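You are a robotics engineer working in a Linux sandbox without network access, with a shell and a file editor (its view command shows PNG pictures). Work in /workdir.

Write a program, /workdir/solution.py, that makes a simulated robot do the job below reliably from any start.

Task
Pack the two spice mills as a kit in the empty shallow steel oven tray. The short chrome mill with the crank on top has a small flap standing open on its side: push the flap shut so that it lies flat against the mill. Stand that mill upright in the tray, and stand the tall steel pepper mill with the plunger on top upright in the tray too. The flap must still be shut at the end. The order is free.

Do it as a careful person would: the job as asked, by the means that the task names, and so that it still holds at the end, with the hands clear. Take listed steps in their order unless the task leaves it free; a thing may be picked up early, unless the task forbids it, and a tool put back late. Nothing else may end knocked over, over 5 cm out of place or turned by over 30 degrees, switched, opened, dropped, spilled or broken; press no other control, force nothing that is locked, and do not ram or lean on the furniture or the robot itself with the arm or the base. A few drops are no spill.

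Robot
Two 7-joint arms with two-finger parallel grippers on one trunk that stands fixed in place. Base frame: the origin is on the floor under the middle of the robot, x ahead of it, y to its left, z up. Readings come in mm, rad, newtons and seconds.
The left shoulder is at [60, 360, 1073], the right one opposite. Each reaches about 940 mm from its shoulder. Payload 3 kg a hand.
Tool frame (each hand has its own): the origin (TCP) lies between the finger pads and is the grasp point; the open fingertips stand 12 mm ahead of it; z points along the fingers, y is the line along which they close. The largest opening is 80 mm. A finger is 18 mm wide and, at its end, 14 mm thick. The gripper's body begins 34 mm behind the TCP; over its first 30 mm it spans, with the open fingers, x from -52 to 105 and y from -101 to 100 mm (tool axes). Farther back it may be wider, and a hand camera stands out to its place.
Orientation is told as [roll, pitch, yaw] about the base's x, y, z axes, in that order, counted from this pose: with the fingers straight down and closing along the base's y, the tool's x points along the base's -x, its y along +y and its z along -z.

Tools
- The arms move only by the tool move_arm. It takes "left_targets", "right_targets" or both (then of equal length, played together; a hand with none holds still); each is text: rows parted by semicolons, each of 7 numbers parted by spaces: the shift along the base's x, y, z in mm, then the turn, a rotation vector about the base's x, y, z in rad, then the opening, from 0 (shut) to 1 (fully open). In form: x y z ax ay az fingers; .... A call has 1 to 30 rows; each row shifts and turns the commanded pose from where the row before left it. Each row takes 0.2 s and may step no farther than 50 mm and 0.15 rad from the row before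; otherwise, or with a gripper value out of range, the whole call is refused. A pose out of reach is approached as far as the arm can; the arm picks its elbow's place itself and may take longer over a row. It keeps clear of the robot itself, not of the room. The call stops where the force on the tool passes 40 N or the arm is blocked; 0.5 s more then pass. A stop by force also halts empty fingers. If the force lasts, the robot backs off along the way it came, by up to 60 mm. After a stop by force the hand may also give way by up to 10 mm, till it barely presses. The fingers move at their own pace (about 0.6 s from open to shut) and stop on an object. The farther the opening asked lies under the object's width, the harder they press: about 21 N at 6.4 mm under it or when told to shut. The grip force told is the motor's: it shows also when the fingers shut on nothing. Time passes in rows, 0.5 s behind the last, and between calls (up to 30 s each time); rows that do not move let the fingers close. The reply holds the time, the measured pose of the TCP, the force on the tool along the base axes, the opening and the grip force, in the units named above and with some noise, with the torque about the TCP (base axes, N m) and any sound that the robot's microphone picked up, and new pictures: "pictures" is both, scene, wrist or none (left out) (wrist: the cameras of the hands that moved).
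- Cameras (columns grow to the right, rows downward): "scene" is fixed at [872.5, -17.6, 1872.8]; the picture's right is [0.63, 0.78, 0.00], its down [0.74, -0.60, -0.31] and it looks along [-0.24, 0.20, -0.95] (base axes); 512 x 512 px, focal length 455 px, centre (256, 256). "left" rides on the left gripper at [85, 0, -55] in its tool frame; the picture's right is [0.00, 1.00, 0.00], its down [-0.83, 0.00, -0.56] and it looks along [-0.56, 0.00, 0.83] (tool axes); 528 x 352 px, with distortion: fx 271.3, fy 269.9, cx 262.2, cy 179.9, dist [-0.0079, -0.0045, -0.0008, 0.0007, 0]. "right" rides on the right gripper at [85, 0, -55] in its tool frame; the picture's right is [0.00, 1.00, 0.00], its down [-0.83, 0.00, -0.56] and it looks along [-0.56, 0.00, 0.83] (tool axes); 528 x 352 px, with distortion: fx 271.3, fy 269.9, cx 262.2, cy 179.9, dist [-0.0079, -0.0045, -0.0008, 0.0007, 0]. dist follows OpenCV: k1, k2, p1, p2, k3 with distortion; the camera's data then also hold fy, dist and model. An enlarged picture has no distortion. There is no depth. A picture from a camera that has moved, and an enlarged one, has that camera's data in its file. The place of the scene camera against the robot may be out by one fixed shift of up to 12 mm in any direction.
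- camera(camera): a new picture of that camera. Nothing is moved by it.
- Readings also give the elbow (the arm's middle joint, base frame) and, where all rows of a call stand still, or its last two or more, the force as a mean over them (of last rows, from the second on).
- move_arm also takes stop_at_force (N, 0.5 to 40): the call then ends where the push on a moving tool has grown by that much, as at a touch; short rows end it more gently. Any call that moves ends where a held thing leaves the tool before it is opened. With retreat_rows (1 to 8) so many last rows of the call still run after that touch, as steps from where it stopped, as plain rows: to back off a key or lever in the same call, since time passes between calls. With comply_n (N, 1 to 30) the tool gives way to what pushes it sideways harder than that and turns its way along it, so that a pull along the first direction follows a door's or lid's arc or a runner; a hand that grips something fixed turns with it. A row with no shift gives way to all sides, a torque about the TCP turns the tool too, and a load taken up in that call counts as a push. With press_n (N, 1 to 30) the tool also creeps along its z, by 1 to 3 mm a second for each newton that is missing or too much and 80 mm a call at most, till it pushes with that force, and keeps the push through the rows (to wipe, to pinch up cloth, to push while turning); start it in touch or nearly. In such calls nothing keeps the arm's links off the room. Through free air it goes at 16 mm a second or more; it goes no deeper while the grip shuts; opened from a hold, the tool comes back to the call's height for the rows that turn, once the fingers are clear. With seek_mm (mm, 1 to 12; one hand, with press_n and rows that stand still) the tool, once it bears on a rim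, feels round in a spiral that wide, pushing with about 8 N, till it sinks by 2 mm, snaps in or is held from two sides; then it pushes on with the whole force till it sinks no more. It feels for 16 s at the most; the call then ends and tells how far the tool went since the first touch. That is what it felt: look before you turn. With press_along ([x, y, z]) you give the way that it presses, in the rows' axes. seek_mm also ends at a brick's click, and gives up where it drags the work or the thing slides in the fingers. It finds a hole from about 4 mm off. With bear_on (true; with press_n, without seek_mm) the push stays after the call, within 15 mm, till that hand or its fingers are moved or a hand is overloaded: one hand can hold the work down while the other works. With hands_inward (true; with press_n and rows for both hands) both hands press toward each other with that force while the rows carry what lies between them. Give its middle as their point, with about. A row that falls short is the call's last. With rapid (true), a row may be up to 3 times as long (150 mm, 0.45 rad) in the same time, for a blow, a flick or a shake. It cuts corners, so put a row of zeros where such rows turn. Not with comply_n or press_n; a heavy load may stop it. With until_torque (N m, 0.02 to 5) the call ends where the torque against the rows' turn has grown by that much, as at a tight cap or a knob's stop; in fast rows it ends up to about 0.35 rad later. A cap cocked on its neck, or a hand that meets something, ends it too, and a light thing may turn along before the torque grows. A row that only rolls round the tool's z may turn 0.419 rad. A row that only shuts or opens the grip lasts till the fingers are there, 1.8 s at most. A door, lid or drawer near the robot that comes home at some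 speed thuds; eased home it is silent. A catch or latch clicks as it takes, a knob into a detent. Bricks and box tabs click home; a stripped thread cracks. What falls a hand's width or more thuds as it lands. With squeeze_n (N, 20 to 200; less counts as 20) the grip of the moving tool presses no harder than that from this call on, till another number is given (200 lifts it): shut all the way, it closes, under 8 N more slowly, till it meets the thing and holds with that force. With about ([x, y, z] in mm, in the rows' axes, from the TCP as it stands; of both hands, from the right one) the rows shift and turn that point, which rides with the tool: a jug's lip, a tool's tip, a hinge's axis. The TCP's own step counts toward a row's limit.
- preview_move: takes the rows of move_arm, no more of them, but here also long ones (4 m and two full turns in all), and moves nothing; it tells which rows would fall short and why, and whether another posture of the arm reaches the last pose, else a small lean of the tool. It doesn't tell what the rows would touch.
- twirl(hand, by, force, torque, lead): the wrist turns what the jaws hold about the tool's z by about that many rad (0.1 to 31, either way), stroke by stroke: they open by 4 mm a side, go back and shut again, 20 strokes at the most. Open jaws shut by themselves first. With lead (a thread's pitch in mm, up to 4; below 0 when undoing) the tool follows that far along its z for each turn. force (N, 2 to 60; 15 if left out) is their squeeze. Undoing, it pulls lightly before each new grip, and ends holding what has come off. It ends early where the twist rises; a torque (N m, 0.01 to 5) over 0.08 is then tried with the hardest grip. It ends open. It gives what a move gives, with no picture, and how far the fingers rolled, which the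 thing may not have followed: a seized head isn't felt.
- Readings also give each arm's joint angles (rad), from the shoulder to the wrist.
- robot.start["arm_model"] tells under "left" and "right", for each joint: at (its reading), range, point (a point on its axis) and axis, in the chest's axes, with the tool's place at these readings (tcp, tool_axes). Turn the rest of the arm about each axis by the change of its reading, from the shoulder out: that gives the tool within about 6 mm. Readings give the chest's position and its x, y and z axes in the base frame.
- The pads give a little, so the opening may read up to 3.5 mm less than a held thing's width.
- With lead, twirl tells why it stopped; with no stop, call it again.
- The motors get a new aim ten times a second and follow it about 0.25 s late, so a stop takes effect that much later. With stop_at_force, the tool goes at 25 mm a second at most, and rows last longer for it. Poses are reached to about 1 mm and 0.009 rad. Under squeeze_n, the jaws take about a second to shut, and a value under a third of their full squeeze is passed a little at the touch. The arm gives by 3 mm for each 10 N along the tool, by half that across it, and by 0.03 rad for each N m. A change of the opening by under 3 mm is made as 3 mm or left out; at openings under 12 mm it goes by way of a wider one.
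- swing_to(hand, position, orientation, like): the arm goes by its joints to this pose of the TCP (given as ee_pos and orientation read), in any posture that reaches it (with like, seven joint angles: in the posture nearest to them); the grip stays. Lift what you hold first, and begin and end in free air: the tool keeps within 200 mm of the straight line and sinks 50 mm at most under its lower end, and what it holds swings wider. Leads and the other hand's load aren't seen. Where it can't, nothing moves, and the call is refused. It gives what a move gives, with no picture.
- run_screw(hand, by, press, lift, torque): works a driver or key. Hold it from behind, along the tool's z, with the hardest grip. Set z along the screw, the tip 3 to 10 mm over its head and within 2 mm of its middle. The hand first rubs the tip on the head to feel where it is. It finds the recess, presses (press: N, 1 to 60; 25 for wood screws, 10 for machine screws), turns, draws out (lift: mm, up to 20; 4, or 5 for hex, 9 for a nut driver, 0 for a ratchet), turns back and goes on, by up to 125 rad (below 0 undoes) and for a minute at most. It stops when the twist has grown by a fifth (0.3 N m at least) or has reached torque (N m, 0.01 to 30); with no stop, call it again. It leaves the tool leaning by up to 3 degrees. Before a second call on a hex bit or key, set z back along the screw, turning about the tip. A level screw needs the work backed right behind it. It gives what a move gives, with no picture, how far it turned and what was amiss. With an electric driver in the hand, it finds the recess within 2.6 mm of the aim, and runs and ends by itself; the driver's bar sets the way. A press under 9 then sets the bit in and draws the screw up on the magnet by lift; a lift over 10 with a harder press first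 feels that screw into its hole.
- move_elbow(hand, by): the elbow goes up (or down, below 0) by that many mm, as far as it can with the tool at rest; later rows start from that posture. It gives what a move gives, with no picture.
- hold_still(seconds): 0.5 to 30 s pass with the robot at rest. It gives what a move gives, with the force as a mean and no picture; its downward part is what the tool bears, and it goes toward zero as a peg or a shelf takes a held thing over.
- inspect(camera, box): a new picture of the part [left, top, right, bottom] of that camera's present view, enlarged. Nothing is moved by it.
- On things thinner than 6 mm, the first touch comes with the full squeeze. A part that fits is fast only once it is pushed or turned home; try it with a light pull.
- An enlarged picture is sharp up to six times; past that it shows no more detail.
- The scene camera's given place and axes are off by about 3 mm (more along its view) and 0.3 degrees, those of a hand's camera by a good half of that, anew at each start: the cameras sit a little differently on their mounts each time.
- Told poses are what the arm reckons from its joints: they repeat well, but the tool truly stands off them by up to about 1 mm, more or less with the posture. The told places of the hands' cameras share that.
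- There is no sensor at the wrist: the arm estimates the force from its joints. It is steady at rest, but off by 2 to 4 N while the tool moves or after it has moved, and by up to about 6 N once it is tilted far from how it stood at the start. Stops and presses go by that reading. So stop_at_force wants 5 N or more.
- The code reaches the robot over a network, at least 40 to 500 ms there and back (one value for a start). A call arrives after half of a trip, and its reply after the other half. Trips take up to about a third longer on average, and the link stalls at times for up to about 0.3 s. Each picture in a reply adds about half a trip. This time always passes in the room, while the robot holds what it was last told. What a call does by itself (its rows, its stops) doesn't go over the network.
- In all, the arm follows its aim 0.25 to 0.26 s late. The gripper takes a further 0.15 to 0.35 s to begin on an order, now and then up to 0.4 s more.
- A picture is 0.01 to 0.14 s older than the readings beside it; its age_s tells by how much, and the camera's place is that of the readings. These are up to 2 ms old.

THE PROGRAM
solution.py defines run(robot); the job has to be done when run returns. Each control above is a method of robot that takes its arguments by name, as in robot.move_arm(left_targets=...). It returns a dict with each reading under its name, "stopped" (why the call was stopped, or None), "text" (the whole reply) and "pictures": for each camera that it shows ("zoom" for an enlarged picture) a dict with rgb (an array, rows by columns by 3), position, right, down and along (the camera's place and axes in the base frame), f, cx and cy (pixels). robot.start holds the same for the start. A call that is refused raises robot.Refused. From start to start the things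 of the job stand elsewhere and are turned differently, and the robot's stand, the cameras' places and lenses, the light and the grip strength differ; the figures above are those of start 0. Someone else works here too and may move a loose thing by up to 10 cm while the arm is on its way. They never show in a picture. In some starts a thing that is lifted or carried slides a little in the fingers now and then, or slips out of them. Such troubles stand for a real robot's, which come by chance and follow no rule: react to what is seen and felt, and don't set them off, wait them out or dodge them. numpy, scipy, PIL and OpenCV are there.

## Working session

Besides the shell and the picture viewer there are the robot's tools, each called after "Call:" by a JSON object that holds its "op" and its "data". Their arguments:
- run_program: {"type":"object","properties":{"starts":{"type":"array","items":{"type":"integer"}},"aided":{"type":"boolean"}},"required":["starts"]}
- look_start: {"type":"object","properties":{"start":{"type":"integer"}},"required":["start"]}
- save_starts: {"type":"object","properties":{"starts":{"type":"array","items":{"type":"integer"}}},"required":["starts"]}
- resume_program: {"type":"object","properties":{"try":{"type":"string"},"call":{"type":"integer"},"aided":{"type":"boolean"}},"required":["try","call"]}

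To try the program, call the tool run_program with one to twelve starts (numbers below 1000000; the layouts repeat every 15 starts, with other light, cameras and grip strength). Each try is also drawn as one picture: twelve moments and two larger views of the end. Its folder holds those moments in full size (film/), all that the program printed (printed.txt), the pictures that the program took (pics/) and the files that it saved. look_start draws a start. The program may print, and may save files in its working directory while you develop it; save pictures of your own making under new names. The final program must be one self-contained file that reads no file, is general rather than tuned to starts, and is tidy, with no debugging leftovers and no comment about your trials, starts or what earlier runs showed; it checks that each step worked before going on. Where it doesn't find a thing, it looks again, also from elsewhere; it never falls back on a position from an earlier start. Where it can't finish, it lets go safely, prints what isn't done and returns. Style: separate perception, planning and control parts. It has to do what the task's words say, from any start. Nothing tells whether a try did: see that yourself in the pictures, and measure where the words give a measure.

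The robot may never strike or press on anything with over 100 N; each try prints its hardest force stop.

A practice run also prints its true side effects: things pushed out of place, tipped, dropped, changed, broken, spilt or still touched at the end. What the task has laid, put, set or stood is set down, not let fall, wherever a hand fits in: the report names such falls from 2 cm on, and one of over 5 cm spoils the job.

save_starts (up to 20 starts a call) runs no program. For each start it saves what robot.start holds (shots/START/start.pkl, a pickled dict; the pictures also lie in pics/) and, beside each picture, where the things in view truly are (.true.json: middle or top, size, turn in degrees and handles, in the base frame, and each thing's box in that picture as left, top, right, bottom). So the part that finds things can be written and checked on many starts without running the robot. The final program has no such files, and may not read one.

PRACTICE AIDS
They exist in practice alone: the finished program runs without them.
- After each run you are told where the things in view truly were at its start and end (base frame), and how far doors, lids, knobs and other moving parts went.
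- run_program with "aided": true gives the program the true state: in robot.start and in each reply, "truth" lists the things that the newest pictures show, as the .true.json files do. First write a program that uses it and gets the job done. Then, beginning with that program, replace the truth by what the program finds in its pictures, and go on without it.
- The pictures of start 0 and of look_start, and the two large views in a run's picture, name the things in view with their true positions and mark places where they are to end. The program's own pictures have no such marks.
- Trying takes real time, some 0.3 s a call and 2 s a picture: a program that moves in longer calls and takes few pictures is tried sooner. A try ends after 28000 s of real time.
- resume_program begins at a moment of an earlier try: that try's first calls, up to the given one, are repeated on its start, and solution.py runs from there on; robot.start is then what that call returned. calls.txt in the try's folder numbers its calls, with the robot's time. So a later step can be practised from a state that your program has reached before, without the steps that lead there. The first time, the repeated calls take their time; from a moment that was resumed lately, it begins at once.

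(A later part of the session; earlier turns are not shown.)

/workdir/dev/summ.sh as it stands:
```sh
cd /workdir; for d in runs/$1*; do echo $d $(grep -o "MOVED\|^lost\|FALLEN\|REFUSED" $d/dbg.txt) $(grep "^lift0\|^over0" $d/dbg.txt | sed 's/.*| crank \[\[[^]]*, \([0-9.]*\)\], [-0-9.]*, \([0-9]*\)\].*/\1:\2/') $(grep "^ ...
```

Call:
{"op": "run_program", "data": {"starts": [1500,2701,3302,4413,5524,6635,7746,8857,9968,100079,200181,300296], "aided": true}}

```text
start 1500: the program ran to its end; ended at 95 s after 104 calls; force stops 0; side effects: none; picture: runs/007_start1500/film.png
truly, at the start (base frame, mm): mill hatch middle [692.0, 359.0, 972.0], turned to 40.0 degrees (shut 0.0, open 40.0); chrome crank mill middle [665.0, 385.0, 957.0], turned 47.0 degrees; oven tray middle [725.0, 155.0, 909.0], turned -93.0 degrees; steel pepper mill middle [800.0, -210.0, 944.0], turned -90.0 degrees; mill crank middle [670.0, 350.0, 1023.0], turned to -0.0 degrees (shut 0.0, open 360.0); pepper mill plunger middle [800.0, -210.0, 1092.0], slid to -0.0 (shut 0.0, open 16.0); pepper mill barrel middle [800.0, -210.0, 1026.0], turned -90.0 degrees
truly, at the end (base frame, mm): mill hatch middle [738.0, 201.0, 982.0], turned to 0.0 degrees (shut 0.0, open 40.0); chrome crank mill middle [727.0, 222.0, 961.0], turned 27.0 degrees; oven tray middle [725.0, 155.0, 909.0], turned -93.0 degrees; steel pepper mill middle [701.0, 91.0, 948.0], turned -60.0 degrees
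truly, parts that move: mill hatch turns from 0 (shut) to 40 (open) degrees: 40 at the start, -0 to 40 on the way, 0 at the end; mill crank turns from 0 (shut) to 360 (open) degrees: -0 at the start, -0 to -0 on the way, -0 at the end; pepper mill plunger slides from 0 (shut) to 16 (open) mm: -0 at the start, -0 to -0 on the way, -0 at the end; dial turns from 0 (shut) to 355 (open) degrees: 0 at the start, 0 to 0 on the way, 0 at the end

start 2701: the program ran to its end; ended at 50 s after 51 calls; force stops 0; side effects: crank mill tipped; crank mill on the floor; spilled 11 ml or g; crank mill was dropped, not set down; something was spilt; picture: runs/007_start2701/film.png
truly, at the start (base frame, mm): mill hatch middle [561.0, 154.0, 972.0], turned to 40.0 degrees (shut 0.0, open 40.0); chrome crank mill middle [555.0, 191.0, 957.0], turned 9.0 degrees; oven tray middle [626.0, -3.0, 909.0], turned 167.0 degrees; steel pepper mill middle [700.0, -260.0, 944.0], turned -90.0 degrees; pepper mill plunger middle [700.0, -260.0, 1092.0], slid to -0.0 (shut 0.0, open 16.0); pepper mill barrel middle [700.0, -260.0, 1026.0], turned -90.0 degrees; mill crank middle [538.0, 161.0, 1023.0], turned to -0.0 degrees (shut 0.0, open 360.0); spice grater middle [827.0, 325.0, 947.0], turned -93.0 degrees; cinnamon stick middle [853.0, 137.0, 942.0], turned -148.0 degrees; steel vanilla cup middle [865.0, -18.0, 953.0], turned -90.0 degrees
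truly, at the end (base frame, mm): mill hatch middle [202.0, 240.0, 47.0], turned to 3.1 degrees (shut 0.0, open 40.0); chrome crank mill middle [197.0, 208.0, 44.0], turned -15.0 degrees; oven tray middle [628.0, -3.0, 909.0], turned 168.0 degrees; steel pepper mill middle [700.0, -260.0, 944.0], turned -90.0 degrees; pepper mill plunger middle [700.0, -260.0, 1092.0], slid to -0.0 (shut 0.0, open 16.0); pepper mill barrel middle [700.0, -260.0, 1026.0], turned -90.0 degrees
truly, parts that move: mill hatch turns from 0 (shut) to 40 (open) degrees: 40 at the start, -0 to 40 on the way, 3.1 at the end; pepper mill plunger slides from 0 (shut) to 16 (open) mm: -0 at the start, -0 to -0 on the way, -0 at the end; mill crank turns from 0 (shut) to 360 (open) degrees: -0 at the start, -0.4 to -0 on the way, -0.4 at the end

start 3302: the program ran to its end; ended at 137 s after 103 calls; force stops 0; side effects: none; picture: runs/007_start3302/film.png
truly, at the start (base frame, mm): mill hatch middle [522.0, 363.0, 972.0], turned to 40.0 degrees (shut 0.0, open 40.0); chrome crank mill middle [543.0, 332.0, 957.0], turned -146.0 degrees; oven tray middle [619.0, -23.0, 909.0], turned 178.0 degrees; steel pepper mill middle [700.0, -160.0, 944.0], turned -90.0 degrees; mill crank middle [546.0, 367.0, 1023.0], turned to -0.0 degrees (shut 0.0, open 360.0); pepper mill plunger middle [700.0, -160.0, 1092.0], slid to -0.0 (shut 0.0, open 16.0); pepper mill barrel middle [700.0, -160.0, 1026.0], turned -90.0 degrees
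truly, at the end (base frame, mm): mill hatch middle [549.0, 1.0, 982.0], turned to 0.0 degrees (shut 0.0, open 40.0); chrome crank mill middle [555.0, -22.0, 961.0], turned -166.0 degrees; oven tray middle [619.0, -23.0, 909.0], turned 178.0 degrees; steel pepper mill middle [683.0, -48.0, 948.0], turned -60.0 degrees
truly, parts that move: mill hatch turns from 0 (shut) to 40 (open) degrees: 40 at the start, -0 to 40 on the way, 0 at the end; mill crank turns from 0 (shut) to 360 (open) degrees: -0 at the start, -0 to -0 on the way, 0 at the end; pepper mill plunger slides from 0 (shut) to 16 (open) mm: -0 at the start, -0 to -0 on the way, -0 at the end; dial turns from 0 (shut) to 355 (open) degrees: 0 at the start, 0 to 0 on the way, 0 at the end

start 4413: the program ran to its end; ended at 96 s after 98 calls; force stops 0; side effects: none; picture: runs/007_start4413/film.png
truly, at the start (base frame, mm): mill hatch middle [750.0, 294.0, 972.0], turned to 40.0 degrees (shut 0.0, open 40.0); chrome crank mill middle [723.0, 321.0, 957.0], turned 45.0 degrees; oven tray middle [578.0, 20.0, 909.0], turned -100.0 degrees; steel pepper mill middle [700.0, -260.0, 944.0], turned -90.0 degrees; mill crank middle [727.0, 286.0, 1023.0], turned to -0.0 degrees (shut 0.0, open 360.0); pepper mill plunger middle [700.0, -260.0, 1092.0], slid to -0.0 (shut 0.0, open 16.0); pepper mill barrel middle [700.0, -260.0, 1026.0], turned -90.0 degrees; spice grater middle [827.0, 325.0, 947.0], turned -93.0 degrees; cinnamon stick middle [853.0, 137.0, 942.0], turned -148.0 degrees
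truly, at the end (base frame, mm): mill hatch middle [601.0, 66.0, 982.0], turned to 0.0 degrees (shut 0.0, open 40.0); chrome crank mill middle [589.0, 86.0, 961.0], turned 31.0 degrees; oven tray middle [578.0, 20.0, 909.0], turned -100.0 degrees; steel pepper mill middle [567.0, -46.0, 948.0], turned -45.0 degrees
truly, parts that move: mill hatch turns from 0 (shut) to 40 (open) degrees: 40 at the start, -0 to 40 on the way, 0 at the end; mill crank turns from 0 (shut) to 360 (open) degrees: -0 at the start, -0 to -0 on the way, -0 at the end; pepper mill plunger slides from 0 (shut) to 16 (open) mm: -0 at the start, -0 to -0 on the way, -0 at the end; dial turns from 0 (shut) to 355 (open) degrees: 0 at the start, 0 to 0 on the way, 0 at the end

start 5524: the program ran to its end; ended at 126 s after 99 calls; force stops 0; side effects: none; picture: runs/007_start5524/film.png
truly, at the start (base frame, mm): mill hatch middle [562.0, 379.0, 972.0], turned to 40.0 degrees (shut 0.0, open 40.0); chrome crank mill middle [593.0, 358.0, 957.0], turned -123.0 degrees; oven tray middle [676.0, 80.0, 909.0], turned 110.0 degrees; steel pepper mill middle [750.0, -160.0, 944.0], turned -90.0 degrees; pepper mill plunger middle [750.0, -160.0, 1092.0], slid to -0.0 (shut 0.0, open 16.0); mill crank middle [582.0, 391.0, 1023.0], turned to -0.0 degrees (shut 0.0, open 360.0); pepper mill barrel middle [750.0, -160.0, 1026.0], turned -90.0 degrees; steel vanilla cup middle [915.0, 82.0, 953.0], turned -90.0 degrees; cinnamon stick middle [903.0, 237.0, 942.0], turned -148.0 degrees
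truly, at the end (base frame, mm): mill hatch middle [641.0, 158.0, 982.0], turned to 0.0 degrees (shut 0.0, open 40.0); chrome crank mill middle [655.0, 139.0, 961.0], turned -143.0 degrees; oven tray middle [676.0, 80.0, 909.0], turned 110.0 degrees; steel pepper mill middle [699.0, 20.0, 948.0], turned -60.0 degrees
truly, parts that move: mill hatch turns from 0 (shut) to 40 (open) degrees: 40 at the start, -0 to 40 on the way, 0 at the end; pepper mill plunger slides from 0 (shut) to 16 (open) mm: -0 at the start, -0 to -0 on the way, -0 at the end; mill crank turns from 0 (shut) to 360 (open) degrees: -0 at the start, -0 to -0 on the way, -0 at the end; dial turns from 0 (shut) to 355 (open) degrees: 0 at the start, 0 to 0 on the way, 0 at the end

start 6635: the program ran to its end; ended at 100 s after 106 calls; force stops 0; side effects: none; picture: runs/007_start6635/film.png
truly, at the start (base frame, mm): mill hatch middle [703.0, 410.0, 972.0], turned to 40.0 degrees (shut 0.0, open 40.0); chrome crank mill middle [673.0, 388.0, 957.0], turned 127.0 degrees; oven tray middle [749.0, 36.0, 909.0], turned 79.0 degrees; steel pepper mill middle [800.0, -260.0, 944.0], turned -90.0 degrees; pepper mill plunger middle [800.0, -260.0, 1092.0], slid to -0.0 (shut 0.0, open 16.0); mill crank middle [708.0, 387.0, 1023.0], turned to -0.0 degrees (shut 0.0, open 360.0); pepper mill barrel middle [800.0, -260.0, 1026.0], turned -90.0 degrees
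truly, at the end (base frame, mm): mill hatch middle [777.0, 115.0, 982.0], turned to 0.0 degrees (shut 0.0, open 40.0); chrome crank mill middle [761.0, 97.0, 961.0], turned 138.0 degrees; oven tray middle [749.0, 36.0, 909.0], turned 79.0 degrees; steel pepper mill middle [736.0, -27.0, 948.0], turned -75.0 degrees
truly, parts that move: mill hatch turns from 0 (shut) to 40 (open) degrees: 40 at the start, -0 to 40 on the way, 0 at the end; pepper mill plunger slides from 0 (shut) to 16 (open) mm: -0 at the start, -0 to -0 on the way, -0 at the end; mill crank turns from 0 (shut) to 360 (open) degrees: -0 at the start, -0 to -0 on the way, -0 at the end; dial turns from 0 (shut) to 355 (open) degrees: 0 at the start, 0 to 0 on the way, 0 at the end

start 7746: the program ran to its end; ended at 102 s after 106 calls; force stops 0; side effects: none; picture: runs/007_start7746/film.png
truly, at the start (base frame, mm): mill hatch middle [801.0, 438.0, 972.0], turned to 40.0 degrees (shut 0.0, open 40.0); chrome crank mill middle [771.0, 415.0, 957.0], turned 127.0 degrees; oven tray middle [727.0, 145.0, 909.0], turned 100.0 degrees; steel pepper mill middle [800.0, -160.0, 944.0], turned -90.0 degrees; pepper mill plunger middle [800.0, -160.0, 1092.0], slid to -0.0 (shut 0.0, open 16.0); pepper mill barrel middle [800.0, -160.0, 1026.0], turned -90.0 degrees; mill crank middle [806.0, 414.0, 1023.0], turned to -0.0 degrees (shut 0.0, open 360.0)
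truly, at the end (base frame, mm): mill hatch middle [732.0, 224.0, 982.0], turned to 0.0 degrees (shut 0.0, open 40.0); chrome crank mill middle [715.0, 208.0, 961.0], turned 133.0 degrees; oven tray middle [727.0, 145.0, 909.0], turned 100.0 degrees; steel pepper mill middle [716.0, 75.0, 948.0], turned -60.0 degrees
truly, parts that move: mill hatch turns from 0 (shut) to 40 (open) degrees: 40 at the start, -0 to 40 on the way, 0 at the end; pepper mill plunger slides from 0 (shut) to 16 (open) mm: -0 at the start, -0 to -0 on the way, -0 at the end; mill crank turns from 0 (shut) to 360 (open) degrees: -0 at the start, -0 to -0 on the way, -0 at the end; dial turns from 0 (shut) to 355 (open) degrees: 0 at the start, 0 to 0 on the way, 0 at the end

start 8857: the program ran to its end; ended at 122 s after 106 calls; force stops 0; side effects: none; picture: runs/007_start8857/film.png
truly, at the start (base frame, mm): mill hatch middle [641.0, 345.0, 972.0], turned to 40.0 degrees (shut 0.0, open 40.0); chrome crank mill middle [662.0, 376.0, 957.0], turned -34.0 degrees; oven tray middle [573.0, -13.0, 909.0], turned 88.0 degrees; steel pepper mill middle [700.0, -210.0, 944.0], turned -90.0 degrees; mill crank middle [629.0, 366.0, 1023.0], turned to -0.0 degrees (shut 0.0, open 360.0); pepper mill plunger middle [700.0, -210.0, 1092.0], slid to -0.0 (shut 0.0, open 16.0); pepper mill barrel middle [700.0, -210.0, 1026.0], turned -90.0 degrees; spice grater middle [826.0, 375.0, 947.0], turned -93.0 degrees
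truly, at the end (base frame, mm): mill hatch middle [556.0, 41.0, 982.0], turned to 0.0 degrees (shut 0.0, open 40.0); chrome crank mill middle [577.0, 53.0, 961.0], turned -62.0 degrees; oven tray middle [573.0, -13.0, 909.0], turned 88.0 degrees; steel pepper mill middle [572.0, -78.0, 948.0], turned -75.0 degrees
truly, parts that move: mill hatch turns from 0 (shut) to 40 (open) degrees: 40 at the start, -0 to 40 on the way, 0 at the end; mill crank turns from 0 (shut) to 360 (open) degrees: -0 at the start, -0 to -0 on the way, 0 at the end; pepper mill plunger slides from 0 (shut) to 16 (open) mm: -0 at the start, -0 to -0 on the way, -0 at the end; dial turns from 0 (shut) to 355 (open) degrees: 0 at the start, 0 to 0 on the way, 0 at the end

start 9968: the program ran to its end; ended at 108 s after 106 calls; force stops 0; side effects: none; picture: runs/007_start9968/film.png
truly, at the start (base frame, mm): mill hatch middle [782.0, 252.0, 972.0], turned to 40.0 degrees (shut 0.0, open 40.0); chrome crank mill middle [755.0, 226.0, 957.0], turned 134.0 degrees; oven tray middle [674.0, 35.0, 909.0], turned -164.0 degrees; steel pepper mill middle [750.0, -260.0, 944.0], turned -90.0 degrees; pepper mill plunger middle [750.0, -260.0, 1092.0], slid to -0.0 (shut 0.0, open 16.0); pepper mill barrel middle [750.0, -260.0, 1026.0], turned -90.0 degrees; mill crank middle [790.0, 229.0, 1023.0], turned to -0.0 degrees (shut 0.0, open 360.0)
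truly, at the end (base frame, mm): mill hatch middle [746.0, 90.0, 982.0], turned to 0.0 degrees (shut 0.0, open 40.0); chrome crank mill middle [730.0, 72.0, 961.0], turned 138.0 degrees; oven tray middle [674.0, 35.0, 909.0], turned -164.0 degrees; steel pepper mill middle [611.0, 17.0, 948.0], turned -90.0 degrees
truly, parts that move: mill hatch turns from 0 (shut) to 40 (open) degrees: 40 at the start, -0 to 40 on the way, 0 at the end; pepper mill plunger slides from 0 (shut) to 16 (open) mm: -0 at the start, -0 to -0 on the way, -0 at the end; mill crank turns from 0 (shut) to 360 (open) degrees: -0 at the start, -0 to -0 on the way, 0 at the end; dial turns from 0 (shut) to 355 (open) degrees: 0 at the start, 0 to 0 on the way, 0 at the end

start 100079: the program ran to its end; ended at 129 s after 104 calls; force stops 0; side effects: none; picture: runs/007_start100079/film.png
truly, at the start (base frame, mm): mill hatch middle [653.0, 323.0, 972.0], turned to 40.0 degrees (shut 0.0, open 40.0); chrome crank mill middle [683.0, 301.0, 957.0], turned -126.0 degrees; oven tray middle [668.0, -31.0, 909.0], turned 86.0 degrees; steel pepper mill middle [750.0, -210.0, 944.0], turned -90.0 degrees; mill crank middle [674.0, 335.0, 1023.0], turned to -0.0 degrees (shut 0.0, open 360.0); pepper mill plunger middle [750.0, -210.0, 1092.0], slid to -0.0 (shut 0.0, open 16.0); pepper mill barrel middle [750.0, -210.0, 1026.0], turned -90.0 degrees
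truly, at the end (base frame, mm): mill hatch middle [663.0, 54.0, 982.0], turned to 0.0 degrees (shut 0.0, open 40.0); chrome crank mill middle [674.0, 32.0, 961.0], turned -152.0 degrees; oven tray middle [668.0, -31.0, 909.0], turned 86.0 degrees; steel pepper mill middle [664.0, -95.0, 948.0], turned -75.0 degrees
truly, parts that move: mill hatch turns from 0 (shut) to 40 (open) degrees: 40 at the start, -0 to 40 on the way, 0 at the end; mill crank turns from 0 (shut) to 360 (open) degrees: -0 at the start, -0 to -0 on the way, -0 at the end; pepper mill plunger slides from 0 (shut) to 16 (open) mm: -0 at the start, -0 to -0 on the way, -0 at the end; dial turns from 0 (shut) to 355 (open) degrees: 0 at the start, 0 to 0 on the way, 0 at the end

start 200181: the program ran to its end; ended at 101 s after 106 calls; force stops 0; side effects: none; picture: runs/007_start200181/film.png
truly, at the start (base frame, mm): mill hatch middle [801.0, 437.0, 972.0], turned to 40.0 degrees (shut 0.0, open 40.0); chrome crank mill middle [771.0, 415.0, 957.0], turned 127.0 degrees; oven tray middle [727.0, 145.0, 909.0], turned 100.0 degrees; steel pepper mill middle [800.0, -160.0, 944.0], turned -90.0 degrees; pepper mill plunger middle [800.0, -160.0, 1092.0], slid to -0.0 (shut 0.0, open 16.0); pepper mill barrel middle [800.0, -160.0, 1026.0], turned -90.0 degrees; mill crank middle [806.0, 414.0, 1023.0], turned to -0.0 degrees (shut 0.0, open 360.0)
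truly, at the end (base frame, mm): mill hatch middle [732.0, 223.0, 982.0], turned to 0.0 degrees (shut 0.0, open 40.0); chrome crank mill middle [715.0, 207.0, 961.0], turned 132.0 degrees; oven tray middle [727.0, 145.0, 909.0], turned 100.0 degrees; steel pepper mill middle [718.0, 77.0, 948.0], turned -59.0 degrees
truly, parts that move: mill hatch turns from 0 (shut) to 40 (open) degrees: 40 at the start, -0 to 40 on the way, 0 at the end; pepper mill plunger slides from 0 (shut) to 16 (open) mm: -0 at the start, -0 to -0 on the way, -0 at the end; mill crank turns from 0 (shut) to 360 (open) degrees: -0 at the start, -0 to -0 on the way, -0 at the end; dial turns from 0 (shut) to 355 (open) degrees: 0 at the start, 0 to 0 on the way, 0 at the end

start 300296: the program ran to its end; ended at 102 s after 102 calls; force stops 0; side effects: none; picture: runs/007_start300296/film.png
truly, at the start (base frame, mm): mill hatch middle [229.0, 741.0, 972.0], turned to 40.0 degrees (shut 0.0, open 40.0); chrome crank mill middle [242.0, 776.0, 957.0], turned -20.0 degrees; oven tray middle [420.0, 430.0, 909.0], turned 119.0 degrees; steel pepper mill middle [679.0, 311.0, 944.0], turned -45.0 degrees; pepper mill plunger middle [679.0, 311.0, 1092.0], slid to -0.0 (shut 0.0, open 16.0); pepper mill barrel middle [679.0, 311.0, 1026.0], turned -45.0 degrees; steel vanilla cup middle [624.0, 599.0, 953.0], turned -45.0 degrees; cinnamon stick middle [506.0, 700.0, 942.0], turned -103.0 degrees; mill crank middle [212.0, 758.0, 1023.0], turned to -0.0 degrees (shut 0.0, open 360.0); spice grater middle [354.0, 815.0, 947.0], turned -48.0 degrees
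truly, at the end (base frame, mm): mill hatch middle [392.0, 483.0, 982.0], turned to 0.0 degrees (shut 0.0, open 40.0); chrome crank mill middle [409.0, 501.0, 961.0], turned -45.0 degrees; oven tray middle [420.0, 430.0, 909.0], turned 119.0 degrees; steel pepper mill middle [450.0, 373.0, 948.0], turned -15.0 degrees; mill crank middle [375.0, 496.0, 1027.0], turned to -0.0 degrees (shut 0.0, open 360.0)
truly, parts that move: mill hatch turns from 0 (shut) to 40 (open) degrees: 40 at the start, -0 to 40 on the way, 0 at the end; pepper mill plunger slides from 0 (shut) to 16 (open) mm: -0 at the start, -0 to -0 on the way, -0 at the end; mill crank turns from 0 (shut) to 360 (open) degrees: -0 at the start, -0 to -0 on the way, -0 at the end; top utensil cabinet drawer slides from 0 (shut) to 475 (open) mm: 0 at the start, 0 to 0 on the way, 0 at the end; dial turns from 0 (shut) to 355 (open) degrees: 0 at the start, 0 to 0 on the way, 0 at the end
```

```bash
bash /workdir/dev/summ.sh 007
```

```text
runs/007_start100079 993.0:0 995.0:0 980.0:0 981.0:0 46.8 51.8
runs/007_start1500 993.0:0 994.0:0 980.0:0 981.0:0 46.8 51.9
runs/007_start200181 993.0:0 993.0:0 980.0:0 981.0:0 47.0 52.0
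runs/007_start2701 FALLEN 993.0:0 981.0:7 46.9
runs/007_start300296 993.0:0 995.0:0 980.0:1 981.0:1 46.8 51.6
runs/007_start3302 993.0:0 996.0:0 980.0:1 981.0:0 46.9 51.8
runs/007_start4413 993.0:1 993.0:0 980.0:0 982.0:1 46.9 51.8
runs/007_start5524 993.0:0 994.0:0 980.0:0 982.0:0 46.7 51.7
runs/007_start6635 993.0:1 994.0:1 980.0:0 981.0:1 46.9 51.8
runs/007_start7746 993.0:0 994.0:0 980.0:1 981.0:1 46.9 51.8
runs/007_start8857 993.0:0 995.0:0 980.0:0 980.0:0 46.9 51.8
runs/007_start9968 993.0:1 993.0:0 980.0:0 980.0:0 46.9 51.7
```

```bash
cd /workdir; ls; ls dev dev/parts; ls runs | tail -20; cat dev/parts/10_base.py dev/parts/20_things.py dev/parts/60_arm.py
```

```text
dev
pics
runs
shots
solution.py
start0
dev:
a.png
aided_job.py
b.png
common.py
dbg_head.py
ex1.py
ex2.py
ex3.py
feas.py
feas2.py
kin0.py
kin1.py
lib0.py
m0.png
m12.png
m18.png
m6.png
parts
plantest.py
summ.sh

dev/parts:
10_base.py
20_things.py
50_plan.py
60_arm.py
006_start2
006_start3
006_start4
006_start5
006_start6
006_start7
006_start8
006_start9
007_start100079
007_start1500
007_start200181
007_start2701
007_start300296
007_start3302
007_start4413
007_start5524
007_start6635
007_start7746
007_start8857
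007_start9968
import math
from dataclasses import dataclass, replace

import cv2
import numpy as np
from scipy.spatial.transform import Rotation

COUNTER_Z = 900.0
UP = np.array([0.0, 0.0, 1.0])
TOOL_DOWN = np.diag([-1.0, 1.0, -1.0])


def unit(v):
    v = np.asarray(v, float)
    return v / np.linalg.norm(v, axis=-1, keepdims=True).clip(1e-9)


def level(angle):
    """Level unit vector(s) with the given bearing."""
    return np.stack([np.cos(angle), np.sin(angle), np.zeros_like(angle, float)], -1)


def bearing(v):
    return np.arctan2(v[..., 1], v[..., 0])


def wrap(angle):
    return (angle + math.pi) % (2 * math.pi) - math.pi


def turn(vector):
    return Rotation.from_rotvec(vector).as_matrix()


def turn_between(start, end):
    """Rotation vector(s), in base axes, that take the axes `start` to `end`."""
    m = end @ np.swapaxes(start, -1, -2)
    sine = np.stack([m[..., 2, 1] - m[..., 1, 2], m[..., 0, 2] - m[..., 2, 0], m[..., 1, 0] - m[..., 0, 1]], -1)
    angle = np.arctan2(np.linalg.norm(sine, axis=-1), np.trace(m, axis1=-1, axis2=-2) - 1)
    return unit(sine) * angle[..., None]


@dataclass(frozen=True)
class Kind:
    name: str
    height: float
    radius: float
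    grip_height: float
    tilt: float
    setback: float


CRANK_MILL = Kind('crank mill', 131, 26, 67, math.radians(20), 4)
TALL_MILL = Kind('tall mill', 205, 28, 145, math.radians(14), 4)
CRANK_TO_FLAP = math.radians(38)


@dataclass
class Mill:
    kind: Kind
    foot: np.ndarray
    yaw: float = 0.0
    crank: float = 0.0
    flap: float = 0.0

    @property
    def flap_open(self):
        return self.kind is CRANK_MILL and self.flap > math.radians(4)

    def posts(self):
        posts = [(*self.foot + UP * self.kind.height, self.kind.radius)]
        if self.kind is CRANK_MILL:
            posts += [(*self.foot + reach * level(self.crank) + UP * top, 9) for reach, top in ((42, 123), (66, 142))]
        return np.array(posts)


@dataclass
class Tray:
    centre: np.ndarray
    yaw: float

    def local(self, point):
        return (point - self.centre) @ turn(UP * self.yaw)

    def holds(self, mill, margin=0.0):
        return bool(np.all(np.abs(self.local(mill.foot)[:2]) < np.array([118, 78]) - mill.kind.radius - margin))

    def spots(self, away_from=None):
        local = np.array([(x, y, 1.0) for x in (-65, 65) for y in (-22, 0, 22)])
        spots = self.centre + local @ turn(UP * self.yaw).T
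        cost = np.abs(local[:, 1]) / 400
        if away_from is not None:
            distance = np.linalg.norm(spots - away_from, axis=1)
            cost = cost + (distance.max() - distance) / 300
        return np.c_[spots, cost]


class Arm:
    """Moves one arm and keeps its latest readings."""

    JAWS = 80.0

    def __init__(self, robot, name, planner):
        self.robot, self.name, self.planner = robot, name, planner
        self.chain = planner.chains[name]
        self.opening = 1.0
        self._read(robot.start)

    def _read(self, reply):
        self.tcp = np.array(reply[f'{self.name}_ee_pos'], float)
        self.axes = Rotation.from_euler('xyz', reply[f'{self.name}_orientation']).as_matrix() @ TOOL_DOWN
        self.posture = np.array(reply[f'{self.name}_joint angles'], float)
        self.gap = reply[f'{self.name}_finger_gap']
        self.force = np.array(reply[f'{self.name}_wrist_force'], float)
        self.stopped = reply['stopped']
        if self.stopped: print('STOP', self.name, self.stopped)  #DBG

    def _play(self, rows, **options):
        for first in range(0, len(rows), 30):
            text = '; '.join(' '.join(f'{value:.4f}' for value in row) for row in rows[first:first + 30])
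            self._read(self.robot.move_arm(**{f'{self.name}_targets': text}, **options))
            if self.stopped:
                return False
        return True

    def move(self, tcp, axes=None, step=35.0, opening=None, **options):
        """Goes straight to the pose, `step` mm a row. False where it was stopped or fell short."""
        shift = tcp - self.tcp
        twist = turn_between(self.axes, self.axes if axes is None else axes)
        count = int(max(np.linalg.norm(shift) / step, np.linalg.norm(twist) / min(0.14, step / 200 + 0.02))) + 1
        openings = np.linspace(self.opening, self.opening if opening is None else opening, count + 1)[1:]
        self.opening = openings[-1]
        done = self._play([[*shift / count, *twist / count, value] for value in openings], **options)
        print(f'  {self.name} to', tcp.round(1), 'err', (self.tcp - tcp).round(1), 'gap', self.gap, 'F', self.force, 'q', self.posture.round(2))  #DBG
        return done and np.linalg.norm(self.tcp - tcp) < 6

    def jaws(self, *openings):
        self.opening = openings[-1]
        self._play([[0.0] * 6 + [value] for value in (*openings, openings[-1], openings[-1])])
        print(f'  {self.name} jaws', self.gap, 'F', self.force)  #DBG

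    def swing(self, goal):
        """Goes by the joints to a posture in free air."""
        for q in self.planner.transit(self.name, self.posture, goal):
            tcp, axes, _ = (a[0] for a in self.chain.pose(q[None]))
            orientation = Rotation.from_matrix(axes @ TOOL_DOWN).as_euler('xyz')
            try:
                self._read(self.robot.swing_to(hand=self.name, position=tcp.tolist(),
                                               orientation=orientation.tolist(), like=q.tolist()))
            except self.robot.Refused as refusal:
                print('REFUSED', refusal)  #DBG
                continue
            if self.stopped:
                return False
        print(f'  {self.name} swung', self.posture.round(2), goal.round(2))  #DBG
        return np.abs(self.posture - goal).max() < 0.35
```

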